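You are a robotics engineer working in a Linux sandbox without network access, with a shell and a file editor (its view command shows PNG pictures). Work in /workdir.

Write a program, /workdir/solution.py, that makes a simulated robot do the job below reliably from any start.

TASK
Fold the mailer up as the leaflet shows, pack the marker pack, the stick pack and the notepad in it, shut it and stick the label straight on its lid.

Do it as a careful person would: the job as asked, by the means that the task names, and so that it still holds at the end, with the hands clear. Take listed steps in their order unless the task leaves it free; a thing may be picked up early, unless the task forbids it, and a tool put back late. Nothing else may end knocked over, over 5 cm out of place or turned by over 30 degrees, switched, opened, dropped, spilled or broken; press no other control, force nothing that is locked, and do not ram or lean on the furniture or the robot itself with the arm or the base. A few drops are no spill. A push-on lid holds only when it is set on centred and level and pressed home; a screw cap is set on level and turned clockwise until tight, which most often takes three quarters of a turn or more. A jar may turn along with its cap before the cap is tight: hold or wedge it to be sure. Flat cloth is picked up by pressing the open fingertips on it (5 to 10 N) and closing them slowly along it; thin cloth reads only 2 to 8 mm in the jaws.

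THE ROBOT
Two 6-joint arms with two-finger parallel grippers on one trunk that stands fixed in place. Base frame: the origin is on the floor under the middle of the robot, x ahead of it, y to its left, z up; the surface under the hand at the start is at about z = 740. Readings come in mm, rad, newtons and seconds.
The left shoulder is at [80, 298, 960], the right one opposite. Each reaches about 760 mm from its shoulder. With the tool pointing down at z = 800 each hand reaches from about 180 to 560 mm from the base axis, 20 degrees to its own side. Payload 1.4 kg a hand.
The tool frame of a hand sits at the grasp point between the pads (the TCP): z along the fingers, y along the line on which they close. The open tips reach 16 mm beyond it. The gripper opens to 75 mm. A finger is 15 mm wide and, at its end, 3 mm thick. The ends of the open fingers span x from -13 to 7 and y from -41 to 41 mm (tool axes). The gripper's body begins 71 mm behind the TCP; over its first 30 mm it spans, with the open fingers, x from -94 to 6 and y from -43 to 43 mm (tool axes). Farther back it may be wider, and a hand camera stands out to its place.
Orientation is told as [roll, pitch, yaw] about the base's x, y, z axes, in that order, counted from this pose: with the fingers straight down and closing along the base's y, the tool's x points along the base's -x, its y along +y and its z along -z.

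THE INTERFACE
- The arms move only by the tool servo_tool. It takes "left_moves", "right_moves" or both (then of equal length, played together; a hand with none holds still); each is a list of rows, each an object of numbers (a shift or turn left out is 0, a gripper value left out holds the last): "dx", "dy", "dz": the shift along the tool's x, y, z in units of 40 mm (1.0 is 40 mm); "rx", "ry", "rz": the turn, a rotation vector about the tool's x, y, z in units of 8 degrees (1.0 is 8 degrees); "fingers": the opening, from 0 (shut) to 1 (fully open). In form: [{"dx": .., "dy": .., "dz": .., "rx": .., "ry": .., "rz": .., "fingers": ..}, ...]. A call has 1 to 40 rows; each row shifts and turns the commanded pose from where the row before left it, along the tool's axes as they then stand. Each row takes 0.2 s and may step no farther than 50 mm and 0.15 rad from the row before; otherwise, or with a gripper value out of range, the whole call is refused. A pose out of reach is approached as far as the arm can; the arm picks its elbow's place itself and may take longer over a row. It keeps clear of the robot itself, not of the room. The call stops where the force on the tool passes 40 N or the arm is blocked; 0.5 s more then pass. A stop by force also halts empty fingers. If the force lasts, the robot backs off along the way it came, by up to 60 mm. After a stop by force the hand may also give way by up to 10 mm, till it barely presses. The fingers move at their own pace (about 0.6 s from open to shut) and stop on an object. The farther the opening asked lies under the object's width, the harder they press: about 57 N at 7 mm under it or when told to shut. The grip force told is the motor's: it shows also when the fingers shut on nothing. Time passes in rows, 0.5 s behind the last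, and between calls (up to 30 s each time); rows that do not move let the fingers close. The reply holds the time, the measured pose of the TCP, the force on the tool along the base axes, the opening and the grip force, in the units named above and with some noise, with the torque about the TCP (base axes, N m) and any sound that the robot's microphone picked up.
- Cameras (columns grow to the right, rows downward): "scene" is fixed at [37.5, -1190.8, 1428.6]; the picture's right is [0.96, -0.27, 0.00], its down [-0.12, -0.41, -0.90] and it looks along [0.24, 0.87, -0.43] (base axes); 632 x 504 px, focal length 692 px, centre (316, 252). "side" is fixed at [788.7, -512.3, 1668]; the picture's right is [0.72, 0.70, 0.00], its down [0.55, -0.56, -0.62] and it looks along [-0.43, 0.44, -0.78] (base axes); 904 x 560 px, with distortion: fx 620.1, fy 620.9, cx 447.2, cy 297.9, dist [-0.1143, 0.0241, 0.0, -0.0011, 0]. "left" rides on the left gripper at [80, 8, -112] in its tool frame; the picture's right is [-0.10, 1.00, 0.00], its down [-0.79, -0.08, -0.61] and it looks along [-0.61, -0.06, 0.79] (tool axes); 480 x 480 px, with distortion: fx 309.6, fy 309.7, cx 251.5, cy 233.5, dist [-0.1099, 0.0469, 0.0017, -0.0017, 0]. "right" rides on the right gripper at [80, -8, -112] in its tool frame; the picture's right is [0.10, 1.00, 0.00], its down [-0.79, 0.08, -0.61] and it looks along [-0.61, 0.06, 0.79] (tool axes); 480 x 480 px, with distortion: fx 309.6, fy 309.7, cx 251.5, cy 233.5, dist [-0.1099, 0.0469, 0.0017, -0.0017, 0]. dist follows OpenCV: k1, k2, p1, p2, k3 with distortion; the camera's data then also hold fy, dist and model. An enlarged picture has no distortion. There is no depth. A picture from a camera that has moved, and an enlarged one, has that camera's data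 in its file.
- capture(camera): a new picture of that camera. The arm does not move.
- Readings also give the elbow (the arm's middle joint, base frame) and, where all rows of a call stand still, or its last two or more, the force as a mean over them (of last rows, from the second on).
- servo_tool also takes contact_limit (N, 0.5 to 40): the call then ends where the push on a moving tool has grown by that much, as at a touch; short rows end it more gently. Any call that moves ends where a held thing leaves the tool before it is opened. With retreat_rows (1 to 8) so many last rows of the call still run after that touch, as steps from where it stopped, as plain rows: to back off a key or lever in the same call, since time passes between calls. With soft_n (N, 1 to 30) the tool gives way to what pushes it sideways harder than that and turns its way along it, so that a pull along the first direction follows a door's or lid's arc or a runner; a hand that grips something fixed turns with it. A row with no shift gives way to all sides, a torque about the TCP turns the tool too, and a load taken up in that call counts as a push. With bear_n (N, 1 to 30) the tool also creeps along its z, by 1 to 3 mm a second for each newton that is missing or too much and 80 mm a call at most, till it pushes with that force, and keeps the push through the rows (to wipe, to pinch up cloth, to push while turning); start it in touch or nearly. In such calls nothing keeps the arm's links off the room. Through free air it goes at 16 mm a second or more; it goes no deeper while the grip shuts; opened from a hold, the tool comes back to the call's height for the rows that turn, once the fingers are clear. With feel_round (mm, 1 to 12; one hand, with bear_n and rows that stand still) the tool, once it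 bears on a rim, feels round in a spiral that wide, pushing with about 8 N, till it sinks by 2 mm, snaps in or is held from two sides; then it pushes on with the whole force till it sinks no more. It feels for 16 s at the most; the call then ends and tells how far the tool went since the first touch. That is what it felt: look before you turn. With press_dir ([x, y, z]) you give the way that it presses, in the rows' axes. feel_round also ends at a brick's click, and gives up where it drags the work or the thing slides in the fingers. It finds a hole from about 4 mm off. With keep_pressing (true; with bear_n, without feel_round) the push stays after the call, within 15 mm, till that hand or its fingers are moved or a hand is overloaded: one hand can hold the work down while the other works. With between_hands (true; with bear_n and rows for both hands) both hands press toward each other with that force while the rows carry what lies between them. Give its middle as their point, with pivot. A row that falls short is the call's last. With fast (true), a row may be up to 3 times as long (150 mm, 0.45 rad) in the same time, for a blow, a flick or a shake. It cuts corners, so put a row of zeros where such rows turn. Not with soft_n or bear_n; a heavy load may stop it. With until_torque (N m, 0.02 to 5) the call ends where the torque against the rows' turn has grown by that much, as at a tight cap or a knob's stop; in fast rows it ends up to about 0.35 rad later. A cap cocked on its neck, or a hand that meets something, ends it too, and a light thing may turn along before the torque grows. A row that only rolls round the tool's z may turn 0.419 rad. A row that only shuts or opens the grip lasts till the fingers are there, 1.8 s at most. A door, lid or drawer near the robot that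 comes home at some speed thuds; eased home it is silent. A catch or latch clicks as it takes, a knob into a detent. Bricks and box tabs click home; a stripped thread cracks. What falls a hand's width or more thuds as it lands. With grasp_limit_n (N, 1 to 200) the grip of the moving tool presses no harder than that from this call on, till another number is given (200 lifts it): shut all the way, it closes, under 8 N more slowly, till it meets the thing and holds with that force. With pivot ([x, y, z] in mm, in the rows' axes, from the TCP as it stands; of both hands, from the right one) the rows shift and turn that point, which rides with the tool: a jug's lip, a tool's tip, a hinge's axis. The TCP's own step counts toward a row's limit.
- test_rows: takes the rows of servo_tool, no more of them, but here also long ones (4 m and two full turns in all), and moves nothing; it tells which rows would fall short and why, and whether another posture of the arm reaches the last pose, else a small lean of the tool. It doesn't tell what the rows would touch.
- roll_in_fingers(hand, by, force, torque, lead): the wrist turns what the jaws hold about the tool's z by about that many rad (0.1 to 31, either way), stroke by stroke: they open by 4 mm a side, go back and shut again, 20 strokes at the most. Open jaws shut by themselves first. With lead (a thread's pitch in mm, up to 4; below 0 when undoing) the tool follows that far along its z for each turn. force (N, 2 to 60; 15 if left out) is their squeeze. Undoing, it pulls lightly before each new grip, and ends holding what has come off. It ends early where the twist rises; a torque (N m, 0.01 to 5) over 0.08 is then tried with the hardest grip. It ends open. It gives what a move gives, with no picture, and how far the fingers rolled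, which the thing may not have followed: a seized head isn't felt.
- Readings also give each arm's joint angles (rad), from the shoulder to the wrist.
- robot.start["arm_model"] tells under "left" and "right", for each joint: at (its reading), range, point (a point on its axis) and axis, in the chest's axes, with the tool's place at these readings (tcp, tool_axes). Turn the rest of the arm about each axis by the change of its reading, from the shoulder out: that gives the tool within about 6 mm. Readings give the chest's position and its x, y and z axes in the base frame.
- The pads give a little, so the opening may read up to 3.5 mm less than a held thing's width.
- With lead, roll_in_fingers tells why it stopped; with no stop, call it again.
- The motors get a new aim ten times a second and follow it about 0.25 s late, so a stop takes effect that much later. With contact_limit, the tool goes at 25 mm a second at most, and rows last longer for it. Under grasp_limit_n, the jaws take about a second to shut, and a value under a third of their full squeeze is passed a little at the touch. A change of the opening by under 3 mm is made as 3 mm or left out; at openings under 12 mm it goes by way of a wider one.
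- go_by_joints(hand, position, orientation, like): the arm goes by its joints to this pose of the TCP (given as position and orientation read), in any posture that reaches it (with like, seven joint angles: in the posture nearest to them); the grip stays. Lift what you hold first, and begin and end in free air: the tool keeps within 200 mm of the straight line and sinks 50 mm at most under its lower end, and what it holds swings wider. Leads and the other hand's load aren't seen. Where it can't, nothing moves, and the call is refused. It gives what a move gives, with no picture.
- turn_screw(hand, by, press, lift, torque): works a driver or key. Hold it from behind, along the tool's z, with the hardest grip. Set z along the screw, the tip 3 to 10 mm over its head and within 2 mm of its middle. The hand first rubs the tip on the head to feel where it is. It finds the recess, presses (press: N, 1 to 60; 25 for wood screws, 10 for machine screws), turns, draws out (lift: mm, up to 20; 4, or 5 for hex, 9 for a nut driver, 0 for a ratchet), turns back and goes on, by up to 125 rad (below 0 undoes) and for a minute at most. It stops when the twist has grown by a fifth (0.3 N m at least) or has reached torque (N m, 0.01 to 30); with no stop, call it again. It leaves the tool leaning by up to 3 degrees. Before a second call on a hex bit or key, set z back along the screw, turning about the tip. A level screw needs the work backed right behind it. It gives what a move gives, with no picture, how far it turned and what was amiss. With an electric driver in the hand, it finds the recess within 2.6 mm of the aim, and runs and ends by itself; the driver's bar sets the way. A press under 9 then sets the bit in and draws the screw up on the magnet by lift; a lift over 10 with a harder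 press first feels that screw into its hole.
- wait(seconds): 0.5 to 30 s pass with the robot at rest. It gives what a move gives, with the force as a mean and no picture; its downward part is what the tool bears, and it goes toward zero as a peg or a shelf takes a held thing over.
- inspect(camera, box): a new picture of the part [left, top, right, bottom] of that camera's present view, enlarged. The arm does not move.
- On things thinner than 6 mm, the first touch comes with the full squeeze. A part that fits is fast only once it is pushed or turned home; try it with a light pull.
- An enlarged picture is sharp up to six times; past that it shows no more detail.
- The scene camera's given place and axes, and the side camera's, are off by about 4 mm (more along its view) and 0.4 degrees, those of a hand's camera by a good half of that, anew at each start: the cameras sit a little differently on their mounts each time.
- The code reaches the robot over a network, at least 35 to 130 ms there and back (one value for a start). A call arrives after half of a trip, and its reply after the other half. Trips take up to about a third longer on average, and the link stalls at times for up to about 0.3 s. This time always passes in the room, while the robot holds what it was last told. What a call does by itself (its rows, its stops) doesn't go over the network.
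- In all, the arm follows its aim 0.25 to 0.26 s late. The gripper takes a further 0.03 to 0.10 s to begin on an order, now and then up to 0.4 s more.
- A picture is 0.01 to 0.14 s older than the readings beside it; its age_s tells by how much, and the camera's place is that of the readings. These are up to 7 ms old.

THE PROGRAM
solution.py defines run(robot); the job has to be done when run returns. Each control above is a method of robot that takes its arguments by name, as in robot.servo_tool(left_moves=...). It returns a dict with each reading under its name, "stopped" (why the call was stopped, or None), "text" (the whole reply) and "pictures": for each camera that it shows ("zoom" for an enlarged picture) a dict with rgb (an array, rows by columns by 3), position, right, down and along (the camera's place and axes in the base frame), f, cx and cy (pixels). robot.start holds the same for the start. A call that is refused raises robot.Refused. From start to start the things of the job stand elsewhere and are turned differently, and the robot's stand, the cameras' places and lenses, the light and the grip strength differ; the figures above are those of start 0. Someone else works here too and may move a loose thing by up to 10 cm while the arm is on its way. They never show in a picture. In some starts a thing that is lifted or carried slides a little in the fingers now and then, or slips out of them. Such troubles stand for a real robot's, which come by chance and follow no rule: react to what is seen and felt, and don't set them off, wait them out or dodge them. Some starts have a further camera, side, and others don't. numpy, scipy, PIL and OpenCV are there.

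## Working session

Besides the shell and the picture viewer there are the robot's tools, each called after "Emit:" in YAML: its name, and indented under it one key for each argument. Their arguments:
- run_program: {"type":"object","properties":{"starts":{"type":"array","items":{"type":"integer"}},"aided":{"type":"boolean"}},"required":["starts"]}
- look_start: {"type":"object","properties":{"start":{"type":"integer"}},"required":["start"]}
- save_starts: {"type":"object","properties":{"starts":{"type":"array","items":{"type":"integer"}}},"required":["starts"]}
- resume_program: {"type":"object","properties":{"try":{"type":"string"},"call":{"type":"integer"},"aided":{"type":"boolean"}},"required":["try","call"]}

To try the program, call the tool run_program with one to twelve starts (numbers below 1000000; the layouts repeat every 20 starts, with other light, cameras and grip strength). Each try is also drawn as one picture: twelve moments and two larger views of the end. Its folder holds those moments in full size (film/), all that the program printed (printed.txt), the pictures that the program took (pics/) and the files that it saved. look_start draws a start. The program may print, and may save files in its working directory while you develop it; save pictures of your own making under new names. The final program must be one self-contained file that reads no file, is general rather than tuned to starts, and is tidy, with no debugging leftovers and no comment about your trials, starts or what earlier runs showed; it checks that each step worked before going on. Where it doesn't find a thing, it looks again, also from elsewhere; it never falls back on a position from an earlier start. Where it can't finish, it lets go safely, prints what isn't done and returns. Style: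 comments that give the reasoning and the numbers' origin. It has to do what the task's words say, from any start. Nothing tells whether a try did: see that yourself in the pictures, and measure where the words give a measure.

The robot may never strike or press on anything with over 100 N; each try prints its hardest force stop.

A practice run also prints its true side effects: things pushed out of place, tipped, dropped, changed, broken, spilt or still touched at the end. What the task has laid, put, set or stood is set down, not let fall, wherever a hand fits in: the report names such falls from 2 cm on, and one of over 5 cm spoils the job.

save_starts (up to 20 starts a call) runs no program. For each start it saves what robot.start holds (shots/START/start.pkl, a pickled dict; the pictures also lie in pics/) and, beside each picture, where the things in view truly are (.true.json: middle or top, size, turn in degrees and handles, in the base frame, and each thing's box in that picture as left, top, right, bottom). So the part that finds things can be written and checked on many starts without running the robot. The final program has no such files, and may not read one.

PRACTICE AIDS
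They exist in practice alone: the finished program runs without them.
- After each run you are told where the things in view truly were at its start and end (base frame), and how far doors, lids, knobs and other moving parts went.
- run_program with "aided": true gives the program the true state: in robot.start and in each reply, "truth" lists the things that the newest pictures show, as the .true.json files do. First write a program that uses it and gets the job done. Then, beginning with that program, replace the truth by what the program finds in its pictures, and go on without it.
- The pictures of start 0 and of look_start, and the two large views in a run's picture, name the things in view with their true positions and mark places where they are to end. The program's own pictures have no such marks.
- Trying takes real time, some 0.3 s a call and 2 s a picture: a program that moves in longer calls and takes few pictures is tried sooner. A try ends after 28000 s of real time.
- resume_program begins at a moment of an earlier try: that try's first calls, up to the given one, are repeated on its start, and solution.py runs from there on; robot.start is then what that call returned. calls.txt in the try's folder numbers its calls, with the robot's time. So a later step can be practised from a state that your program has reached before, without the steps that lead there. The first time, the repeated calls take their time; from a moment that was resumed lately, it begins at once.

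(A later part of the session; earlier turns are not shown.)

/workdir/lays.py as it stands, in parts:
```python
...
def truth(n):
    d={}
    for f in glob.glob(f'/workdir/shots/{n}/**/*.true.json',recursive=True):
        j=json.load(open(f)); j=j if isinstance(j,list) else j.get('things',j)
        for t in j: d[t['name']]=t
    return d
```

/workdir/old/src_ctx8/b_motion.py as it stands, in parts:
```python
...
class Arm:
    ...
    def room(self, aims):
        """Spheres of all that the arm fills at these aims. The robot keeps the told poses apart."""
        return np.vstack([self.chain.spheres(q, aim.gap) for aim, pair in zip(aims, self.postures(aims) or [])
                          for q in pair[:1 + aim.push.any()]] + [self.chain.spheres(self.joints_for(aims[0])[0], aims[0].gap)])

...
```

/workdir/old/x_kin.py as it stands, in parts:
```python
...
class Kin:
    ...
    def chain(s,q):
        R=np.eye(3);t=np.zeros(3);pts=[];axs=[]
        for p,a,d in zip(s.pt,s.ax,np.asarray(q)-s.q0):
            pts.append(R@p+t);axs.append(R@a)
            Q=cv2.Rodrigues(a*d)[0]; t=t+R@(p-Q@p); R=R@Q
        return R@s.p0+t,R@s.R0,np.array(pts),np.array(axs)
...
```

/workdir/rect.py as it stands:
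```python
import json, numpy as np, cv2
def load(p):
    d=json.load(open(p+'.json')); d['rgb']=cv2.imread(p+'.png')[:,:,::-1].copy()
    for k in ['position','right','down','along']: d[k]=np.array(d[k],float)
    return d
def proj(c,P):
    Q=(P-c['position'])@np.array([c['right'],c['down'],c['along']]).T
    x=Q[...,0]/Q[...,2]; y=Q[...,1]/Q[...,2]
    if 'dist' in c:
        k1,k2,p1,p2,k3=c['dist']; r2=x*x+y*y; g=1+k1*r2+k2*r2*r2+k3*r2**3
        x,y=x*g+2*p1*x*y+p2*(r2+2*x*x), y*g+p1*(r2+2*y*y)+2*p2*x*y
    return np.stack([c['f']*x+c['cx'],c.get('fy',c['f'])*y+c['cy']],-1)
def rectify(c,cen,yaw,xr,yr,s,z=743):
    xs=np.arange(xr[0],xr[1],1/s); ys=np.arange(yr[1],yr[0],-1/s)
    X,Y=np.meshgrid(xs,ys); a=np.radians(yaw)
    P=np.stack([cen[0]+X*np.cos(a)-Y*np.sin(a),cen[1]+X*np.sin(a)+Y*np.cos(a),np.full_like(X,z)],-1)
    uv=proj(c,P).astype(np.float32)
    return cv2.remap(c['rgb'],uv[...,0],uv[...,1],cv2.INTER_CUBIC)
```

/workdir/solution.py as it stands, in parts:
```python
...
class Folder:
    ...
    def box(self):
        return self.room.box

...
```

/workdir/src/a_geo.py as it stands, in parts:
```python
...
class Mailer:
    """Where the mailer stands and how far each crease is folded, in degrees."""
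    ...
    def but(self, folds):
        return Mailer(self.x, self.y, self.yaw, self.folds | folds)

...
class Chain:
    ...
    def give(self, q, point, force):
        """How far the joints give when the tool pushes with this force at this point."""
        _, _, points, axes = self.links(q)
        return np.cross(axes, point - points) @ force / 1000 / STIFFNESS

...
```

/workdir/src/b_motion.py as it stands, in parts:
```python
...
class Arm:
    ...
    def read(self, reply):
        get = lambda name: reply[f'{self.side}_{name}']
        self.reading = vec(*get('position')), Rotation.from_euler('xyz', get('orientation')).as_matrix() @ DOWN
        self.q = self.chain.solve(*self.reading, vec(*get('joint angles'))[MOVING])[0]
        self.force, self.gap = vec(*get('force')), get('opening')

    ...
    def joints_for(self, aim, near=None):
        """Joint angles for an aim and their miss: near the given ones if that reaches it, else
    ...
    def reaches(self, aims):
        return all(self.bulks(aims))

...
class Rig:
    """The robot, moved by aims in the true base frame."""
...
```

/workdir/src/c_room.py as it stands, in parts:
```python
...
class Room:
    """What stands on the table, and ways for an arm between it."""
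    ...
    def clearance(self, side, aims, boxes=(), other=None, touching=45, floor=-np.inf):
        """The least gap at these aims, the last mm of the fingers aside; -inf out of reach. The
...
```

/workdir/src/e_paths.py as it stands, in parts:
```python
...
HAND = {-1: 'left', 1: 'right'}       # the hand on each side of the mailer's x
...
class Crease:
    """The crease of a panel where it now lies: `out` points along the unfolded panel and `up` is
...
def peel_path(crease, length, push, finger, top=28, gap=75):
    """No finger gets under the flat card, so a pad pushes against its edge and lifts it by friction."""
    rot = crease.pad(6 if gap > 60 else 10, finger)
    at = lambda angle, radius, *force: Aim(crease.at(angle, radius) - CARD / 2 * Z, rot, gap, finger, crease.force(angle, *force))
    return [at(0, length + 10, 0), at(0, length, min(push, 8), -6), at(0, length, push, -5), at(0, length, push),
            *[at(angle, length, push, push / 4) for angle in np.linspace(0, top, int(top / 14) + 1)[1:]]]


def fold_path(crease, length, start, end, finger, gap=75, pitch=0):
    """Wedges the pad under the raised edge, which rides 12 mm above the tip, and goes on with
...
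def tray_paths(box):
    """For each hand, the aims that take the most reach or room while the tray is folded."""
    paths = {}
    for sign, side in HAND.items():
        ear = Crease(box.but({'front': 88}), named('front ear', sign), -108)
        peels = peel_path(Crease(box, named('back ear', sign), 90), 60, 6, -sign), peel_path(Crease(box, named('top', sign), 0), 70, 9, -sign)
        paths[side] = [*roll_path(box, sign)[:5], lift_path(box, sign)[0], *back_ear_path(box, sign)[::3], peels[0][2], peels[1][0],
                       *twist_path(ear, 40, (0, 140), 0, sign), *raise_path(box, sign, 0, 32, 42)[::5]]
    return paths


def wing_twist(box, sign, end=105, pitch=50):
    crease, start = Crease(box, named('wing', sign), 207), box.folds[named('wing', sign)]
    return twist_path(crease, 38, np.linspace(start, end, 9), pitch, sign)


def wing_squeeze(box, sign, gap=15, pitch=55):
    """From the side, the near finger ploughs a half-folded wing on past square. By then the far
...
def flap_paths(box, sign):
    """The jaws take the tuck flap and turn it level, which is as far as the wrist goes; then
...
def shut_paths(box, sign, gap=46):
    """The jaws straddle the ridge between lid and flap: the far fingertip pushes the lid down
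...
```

```bash
cd /workdir && cat lays.py | head -20; python3 lay.py 2>&1 | tail -3; ls -la v/ | tail -5; ls runs/082_start4/ | head -20
```

```text
import json,glob
def truth(n):
    d={}
    for f in glob.glob(f'/workdir/shots/{n}/**/*.true.json',recursive=True):
        j=json.load(open(f)); j=j if isinstance(j,list) else j.get('things',j)
        for t in j: d[t['name']]=t
    return d
-rw-r--r--  1 agent agent 3366064 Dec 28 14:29 a.png
-rw-r--r--  1 agent agent 2827946 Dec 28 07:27 scenes0.png
-rw-r--r--  1 agent agent 2768318 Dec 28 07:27 scenes1.png
-rw-r--r--  1 agent agent 3726411 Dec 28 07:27 sides0.png
-rw-r--r--  1 agent agent 3687579 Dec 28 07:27 sides1.png
calls.txt
film
film.png
log.txt
pics
printed.txt
rec.pkl
solution.py
```

View /workdir/v/a.png

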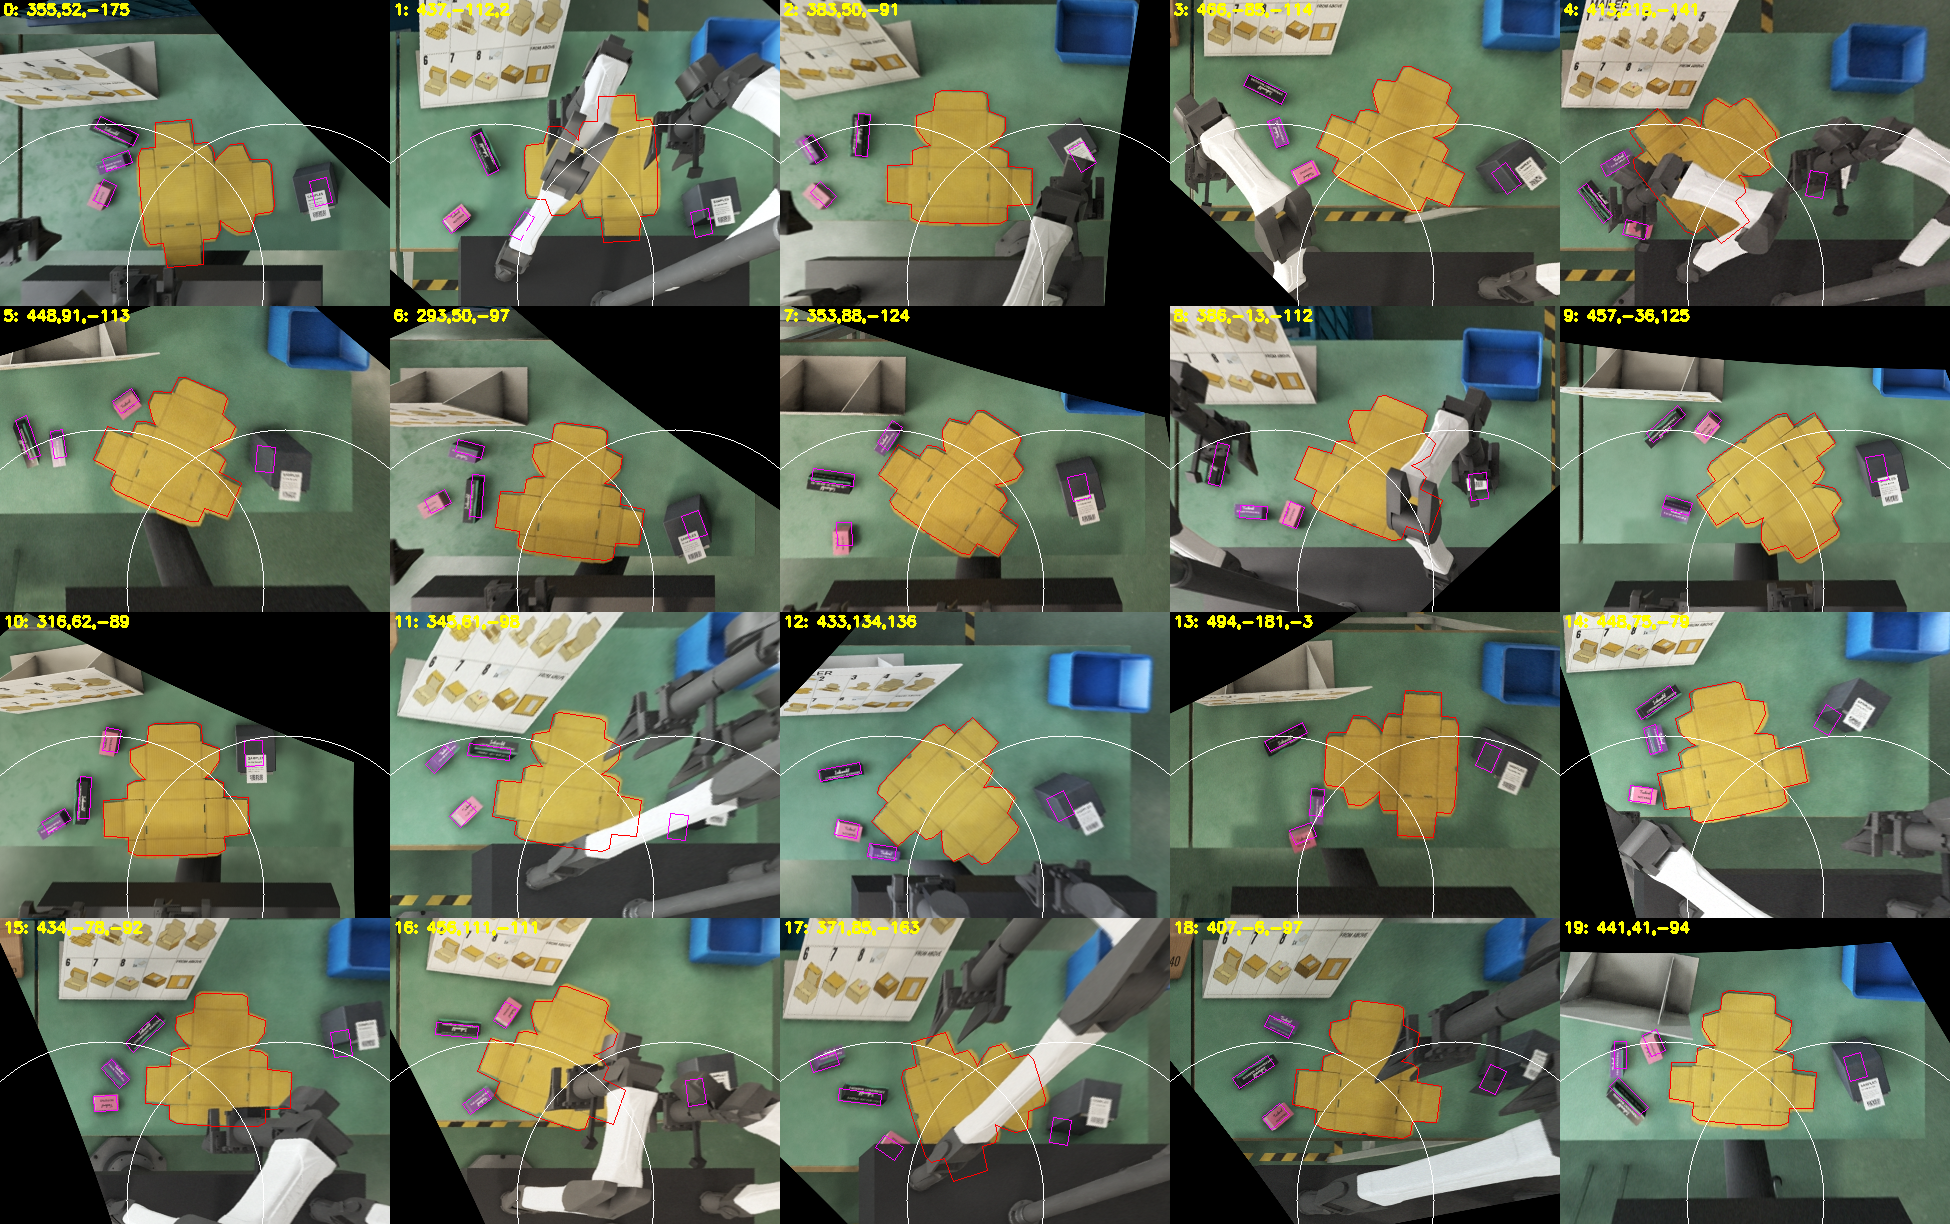

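```bash
cd /workdir && sed -i 's/\*twist_path(ear, 40, (0, 140), 0, sign)/*twist_path(ear, 40, (20, 150), 0, sign)/' src/e_paths.py && cat > t1.py <<'E'
exec(open('vis.py').read())
st=pickle.load(open('shots/19/start.pkl','rb'))
rig=Rig(types.SimpleNamespace(start=st)); room=Room(rig)
TRAY={'front':90,'back':90,**{p+m:a for m in '+-' for p,a in (('front ear',90),('back ear',90),('outer',90),('top',90),('inner',90))}}
def fails(box):
    out=''
    for side,aims in tray_paths(box).items():
        if room.clearance(side,aims)<0: out+=side[0]
    if room.clearance('left',peel_path(Crease(box,'front',-5),64,14,-1,gap=36)+fold_path(Crease(box,'front',-80),64,12,150,-1,45))<0: out+='F'
    t=box.but(TRAY)
    for s in (-1,1):
        if room.clearance(HAND[s],wing_twist(t,s)+wing_squeeze(t,s)[:-1])<0: out+='wW'[s>0]
    t=t.but({'wing+':88,'wing-':88})
    if not any(rig.arms[HAND[s]].reaches(p) for s in (1,-1) for p in flap_paths(t,s)): out+='f'
    if not any(rig.arms[HAND[s]].reaches(p) for s in (1,-1) for p in shut_paths(t.but({'flap':65}),s)): out+='s'
    return out or '.'
for yaw in (-80,-90,-100,-110):
    print('yaw',yaw,'  Y:',*[f'{y:5d}' for y in range(-80,221,30)])
    for x in range(320,441,20): print('  X',x,'     ',*[f'{fails(Mailer(x,y,yaw)):>5s}' for y in range(-80,221,30)])
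E
time python3 t1.py
```

```text
yaw -80   Y:   -80   -50   -20    10    40    70   100   130   160   190   220
  X 320         lFW    lF    lF    lF    lF    lF    lF    lF  lrFw   rFw   rFw
  X 340         lFW    lF    lF    lF    lF    lF    lF    lF   rFw   rFw   rFw
  X 360          lW     l     .     .     .     .     .     r     r    rw   rFw
  X 380          lW     l     .     .     .     r     r     r     r    rw    rw
  X 400          lW     .     .     .     r     r     r     r     r    rw    rw
  X 420          lW     W     r     r     r     r     r     r     r     r  rwWf
  X 440         lrW    rW    rW     r     r     r     r     r     r    rW   rwW
yaw -90   Y:   -80   -50   -20    10    40    70   100   130   160   190   220
  X 320           F     F     F     F     F     F     F   rFw   rFw   rFw   rFw
  X 340           F     F     F     F     F     F     F   rFw   rFw   rFw   rFw
  X 360           .     .     .     .     .     .     .     w    rw   rFw   rFw
  X 380           .     .     .     .     .     .     .    rw    rw    rw   rFw
  X 400           .     .     .     .     .     .     r     r    rw    rw    rw
  X 420           l     .     .     .     .     r     r     r    rw    rw   rwW
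  X 440           l     l     l     r     r     r     r    rw    rw    rw  lrwW
yaw -100   Y:   -80   -50   -20    10    40    70   100   130   160   190   220
  X 320          rF    rF    rF    rF    rF    rF   rFw   rFw   rFw   rFw  rFwW
  X 340          rF    rF    rF    rF    rF    rF   rFw   rFw   rFw   rFw  rFwW
  X 360           .     .     .     .     r     r    rw    rw   rFw   rFw  rFwW
  X 380           l     .     .     .     .     r    rw    rw    rw    rw  rFwW
  X 400           l     l     .     .     .    rw    rw    rw    rw    rw   rwW
  X 420           l     l     l     l     .     w    rw    rw   lrw   lrw  lrwW
  X 440           l     l     l    lw    lw    lw   lrw   lrw   lrw  lrwW  lrwW
yaw -110   Y:   -80   -50   -20    10    40    70   100   130   160   190   220
  X 320          rF    rF    rF    rF   rFw   rFw   rFw   rFw  rFwW  rFwW  rFwW
  X 340          lr     r     r     r    rw    rw    rw   rFw   rFw  rFwW  rFwW
  X 360          lr    lr     r    rw    rw    rw    rw    rw   rFw  rFwW  rFwW
  X 380          lr    lr   lrw   lrw    rw    rw    rw    rw    rw   rwW  lrwW
  X 400          lw    lw   lrw   lrw   lrw   lrw   lrw   lrw   lrw  lrwW  lrwW
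  X 420          lw    lw   lrw   lrw   lrw   lrw   lrw   lrw  lrwW  lrwW  lrwW
  X 440          lw    lw    lw   lrw   lrw   lrw   lrw   lrw  lrwW  lrwW  lrwW
real	1m19.163s
user	1m19.234s
sys	0m0.052s
```

```bash
cd /workdir && cat > t2.py <<'E'
exec(open('vis.py').read())
st=pickle.load(open('shots/19/start.pkl','rb'))
rig=Rig(types.SimpleNamespace(start=st)); room=Room(rig)
TRAY={'front':90,'back':90,**{p+m:a for m in '+-' for p,a in (('front ear',90),('back ear',90),('outer',90),('top',90),('inner',90))}}
names='r0 r1 r2 r3 r4 lift b0 b1 b2 b3 b4 pe ps t20 t150 a0 a1'.split()
def why(side,a):
    arm=rig.arms[side]; q,m=arm.joints_for(a); lo,hi=arm.chain.limits.T
    c=room.clearance(side,[a])
    if c>=0: return ''
    if c>-1e9: return f'c{c:.0f}'
    asked=q+arm.true.give(q,a.at+a.lever,a.push)
    return f"m{m:.0f}j{''.join(str(i+1) for i in range(6) if asked[i]<lo[i]+.04 or asked[i]>hi[i]-.04)}"
for x,y,yaw in ((360,160,-90),(380,130,-90),(380,160,-90),(380,160,-100),(380,160,-84),(400,100,-90),(400,130,-90),(420,70,-90)):
    box=Mailer(x,y,yaw); print(x,y,yaw,[(side[0],n,why(side,a)) for side,aims in tray_paths(box).items() for n,a in zip(names,aims) if why(side,a)],len(tray_paths(box)['left']))
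    t=box.but(TRAY); print('    wing',[(i,why('left',a)) for i,a in enumerate(wing_twist(t,-1)+wing_squeeze(t,-1)[:-1]) if why('left',a)])
print(np.degrees(rig.arms['left'].chain.limits))
E
python3 t2.py
```

```text
360 160 -90 [('r', 't20', 'm0j6'), ('r', 'a0', 'm15j')] 17
    wing [(9, 'm21j6'), (10, 'm2j6'), (11, 'm0j6')]
380 130 -90 [('r', 'a0', 'm8j3')] 17
    wing [(9, 'm0j6')]
380 160 -90 [('r', 'pe', 'm19j'), ('r', 'a0', 'm29j')] 17
    wing [(9, 'm16j6'), (10, 'm0j6')]
380 160 -100 [('r', 't20', 'm41j6')] 17
    wing [(0, 'm6j46'), (9, 'm55j46'), (10, 'm27j46'), (11, 'm19j46'), (12, 'm15j46'), (13, 'm2j46')]
380 160 -84 [('r', 'pe', 'm38j'), ('r', 'a0', 'm42j')] 17
    wing [(9, 'm0j6')]
400 100 -90 [('r', 'a0', 'm6j')] 17
    wing []
400 130 -90 [('r', 'pe', 'm20j'), ('r', 'a0', 'm26j')] 17
    wing []
420 70 -90 [('r', 'pe', 'm6j'), ('r', 'a0', 'm7j3')] 17
    wing []
[[-148.  173.]
 [ -88.  118.]
 [   2.  175.]
 [ -88.   88.]
 [   2.  178.]
 [-118.  118.]]
```

```bash
cd /workdir && for r in 076 079 080; do echo "== $r"; sed -n '/^def run/,$p' runs/${r}_start19/solution.py | cut -c1-260; done; grep -n "def pack\|F.pack\|\.pack(" runs/06*_start19/solution.py | tail -3 | cut -c1-250; python3 -c "
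from lays import truth
t=truth(19)
for k,v in t.items():
    if 'now' not in v: print(k,v)
" | cut -c1-420
```

```text
== 076
def run(robot):
    rig,room,F,look,save=setup(robot,'075_start19/state_n'); T=rig.robot.box; L,R='left','right'
    for n in ('marker pack','stick pack','notepad'): F.packed.add(n)
    look()
    t=rig.robot.things['label']; lab=Block(*t['centre'][:2],t['yaw'],(60,85,75))
    a=rig.arms[R].aim.but(gap=-10)
    def s(h=60):
        rig.snap('scene',rig.arms[R].here().at+30*rig.arms[R].here().rot[:,2],110); t=rig.robot.things['label']; log(t['centre'],t['yaw'],t['tilt'],t['size'],t['foot_top_z'], rig.arms[R].here().at)
    rig.go(R,a,grasp_limit_n=200); rig.wait(1); s()
    rig.go(R,a.but(10*Z-5*lab.axes[:,1]),step=5); s()
    rig.go(R,a.but(30*Z-20*lab.axes[:,1]),step=8); s()
    rig.go(R,a.but(70*Z-30*lab.axes[:,1]),step=8); s(); rig.robot.capture(camera=R)
    rig.snap('side',rig.arms[R].here().at+30*rig.arms[R].here().rot[:,2],110)
    save('o')
== 079
def run(robot):
    rig,room,F,look,save=setup(robot,'077_start19/state_p'); T=rig.robot.box; L,R='left','right'
    for n in ('marker pack','stick pack','notepad'): F.packed.add(n)
    look(); box=room.box
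    room.things['feeder']=Block(542,-325,-74,(120,118,75))
    def s(h=110,c='side'):
        rig.snap(c,box.at(20,0,80),h); t=rig.robot.things['label']; log('label',T.local(vec(*t['centre'])),t['yaw']-T.yaw,t['tilt'],t['foot_top_z'], T.local(rig.arms[R].here().at))
    a=rig.arms[R].aim; f=int(np.sign(a.rot[2,1]))
    F.holding[R]=a
    other=rig.arms[R].spheres()
    plans=[[Aim(box.at(20,6,66),box.axes@turn(vec(sin(way),-cos(way),0),lean)@turn(Z,cam-180)@DOWN)] for lean in (0,15,30) for way in range(0,360,45) for cam in range(180,361,45)]
    (p,),r=F.best(L,plans,[box],other); log('room',r,p.rot[:,2]@box.axes,p.rot[:,0]@box.axes)
    room.travel(L,p.but(30*Z)); F.press({L:p},12); s()
    a=a.but(gap=0).seen_from(-f).but(2*Z)
    rig.go(R,a.but(gap=14),step=8); s()
    for d in (8,16,30,45):
        rig.go(R,a.but(-d*box.axes[:,1]+d/10*Z,gap=14),step=6); s()
    save('q')
== 080
def run(robot):
    rig,room,F,look,save=setup(robot,'079_start19/state_q'); T=rig.robot.box; L,R='left','right'
    for n in ('marker pack','stick pack','notepad'): F.packed.add(n)
    look(); box=room.box
    room.things['feeder']=Block(542,-325,-74,(120,118,75))
    def s(h=70,c='scene'):
        rig.snap(c,box.at(20,0,66),h); t=rig.robot.things['label']; log('label',T.local(vec(*t['centre'])),t['yaw']-T.yaw,t['tilt'],t['foot_top_z'])
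    F.holding.pop(R); F.let_go(L); room.travel(L,room.park(L)); room.travel(R,room.park(R)); s(); s(70,'side')
    rot=tool_axes(-box.axes[:,0],-Z)
    room.travel(R,Aim(box.at(22,30,100),rot,36))
    for y in (32,0,-32):
        a=Aim(box.at(22,y,66),rot,36)
        rig.go(R,a.but(10*Z)); F.press({R:a},12); rig.wait(1); F.let_go(R); s()
    room.travel(R,room.park(R)); s(70,'side')
    save('r')
runs/069_start19/solution.py:1100:        for n in F.packed: room.things.pop(n,None)
runs/069_start19/solution.py:1102:            if n in ('marker pack','stick pack','notepad') and n not in F.packed: room.things[n]=Block(*t['centre'][:2],t['yaw'],t['size'])
runs/069_start19/solution.py:1128:    for n in ('marker pack','stick pack','notepad'): F.packed.add(n)
mailer {'name': 'mailer', 'centre': [441.0, 41.0, 741.0], 'size': [206.0, 128.0, 3.0], 'yaw': -94.0, 'tilt': 0, 'foot_top_z': [740.0, 743.0], 'box': [-3, 212, 71, 270]}
marker pack {'name': 'marker pack', 'centre': [404.0, 420.0, 750.0], 'size': [140.0, 40.0, 20.0], 'yaw': 45.0, 'tilt': 0, 'foot_top_z': [740.0, 760.0], 'box': [161, 181, 251, 254]}
mailer inside {'name': 'mailer inside', 'top': [445.0, 41.0, 743.0], 'size': [162.0, 101.0], 'yaw': -94.0}
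stick pack {'name': 'stick pack', 'centre': [544.0, 448.0, 750.0], 'size': [90.0, 42.0, 21.0], 'yaw': 0.0, 'tilt': 0, 'foot_top_z': [740.0, 761.0], 'box': [220, 260, 249, 303]}
notepad {'name': 'notepad', 'centre': [583.0, 337.0, 749.0], 'size': [76.0, 50.0, 18.0], 'yaw': 23.0, 'tilt': 0, 'foot_top_z': [740.0, 758.0], 'box': [179, 277, 202, 315]}
label {'name': 'label', 'centre': [503.0, -336.0, 815.0], 'size': [60.0, 85.0, 0.0], 'yaw': -74.0, 'tilt': 0, 'foot_top_z': [814.0, 816.0]}
```

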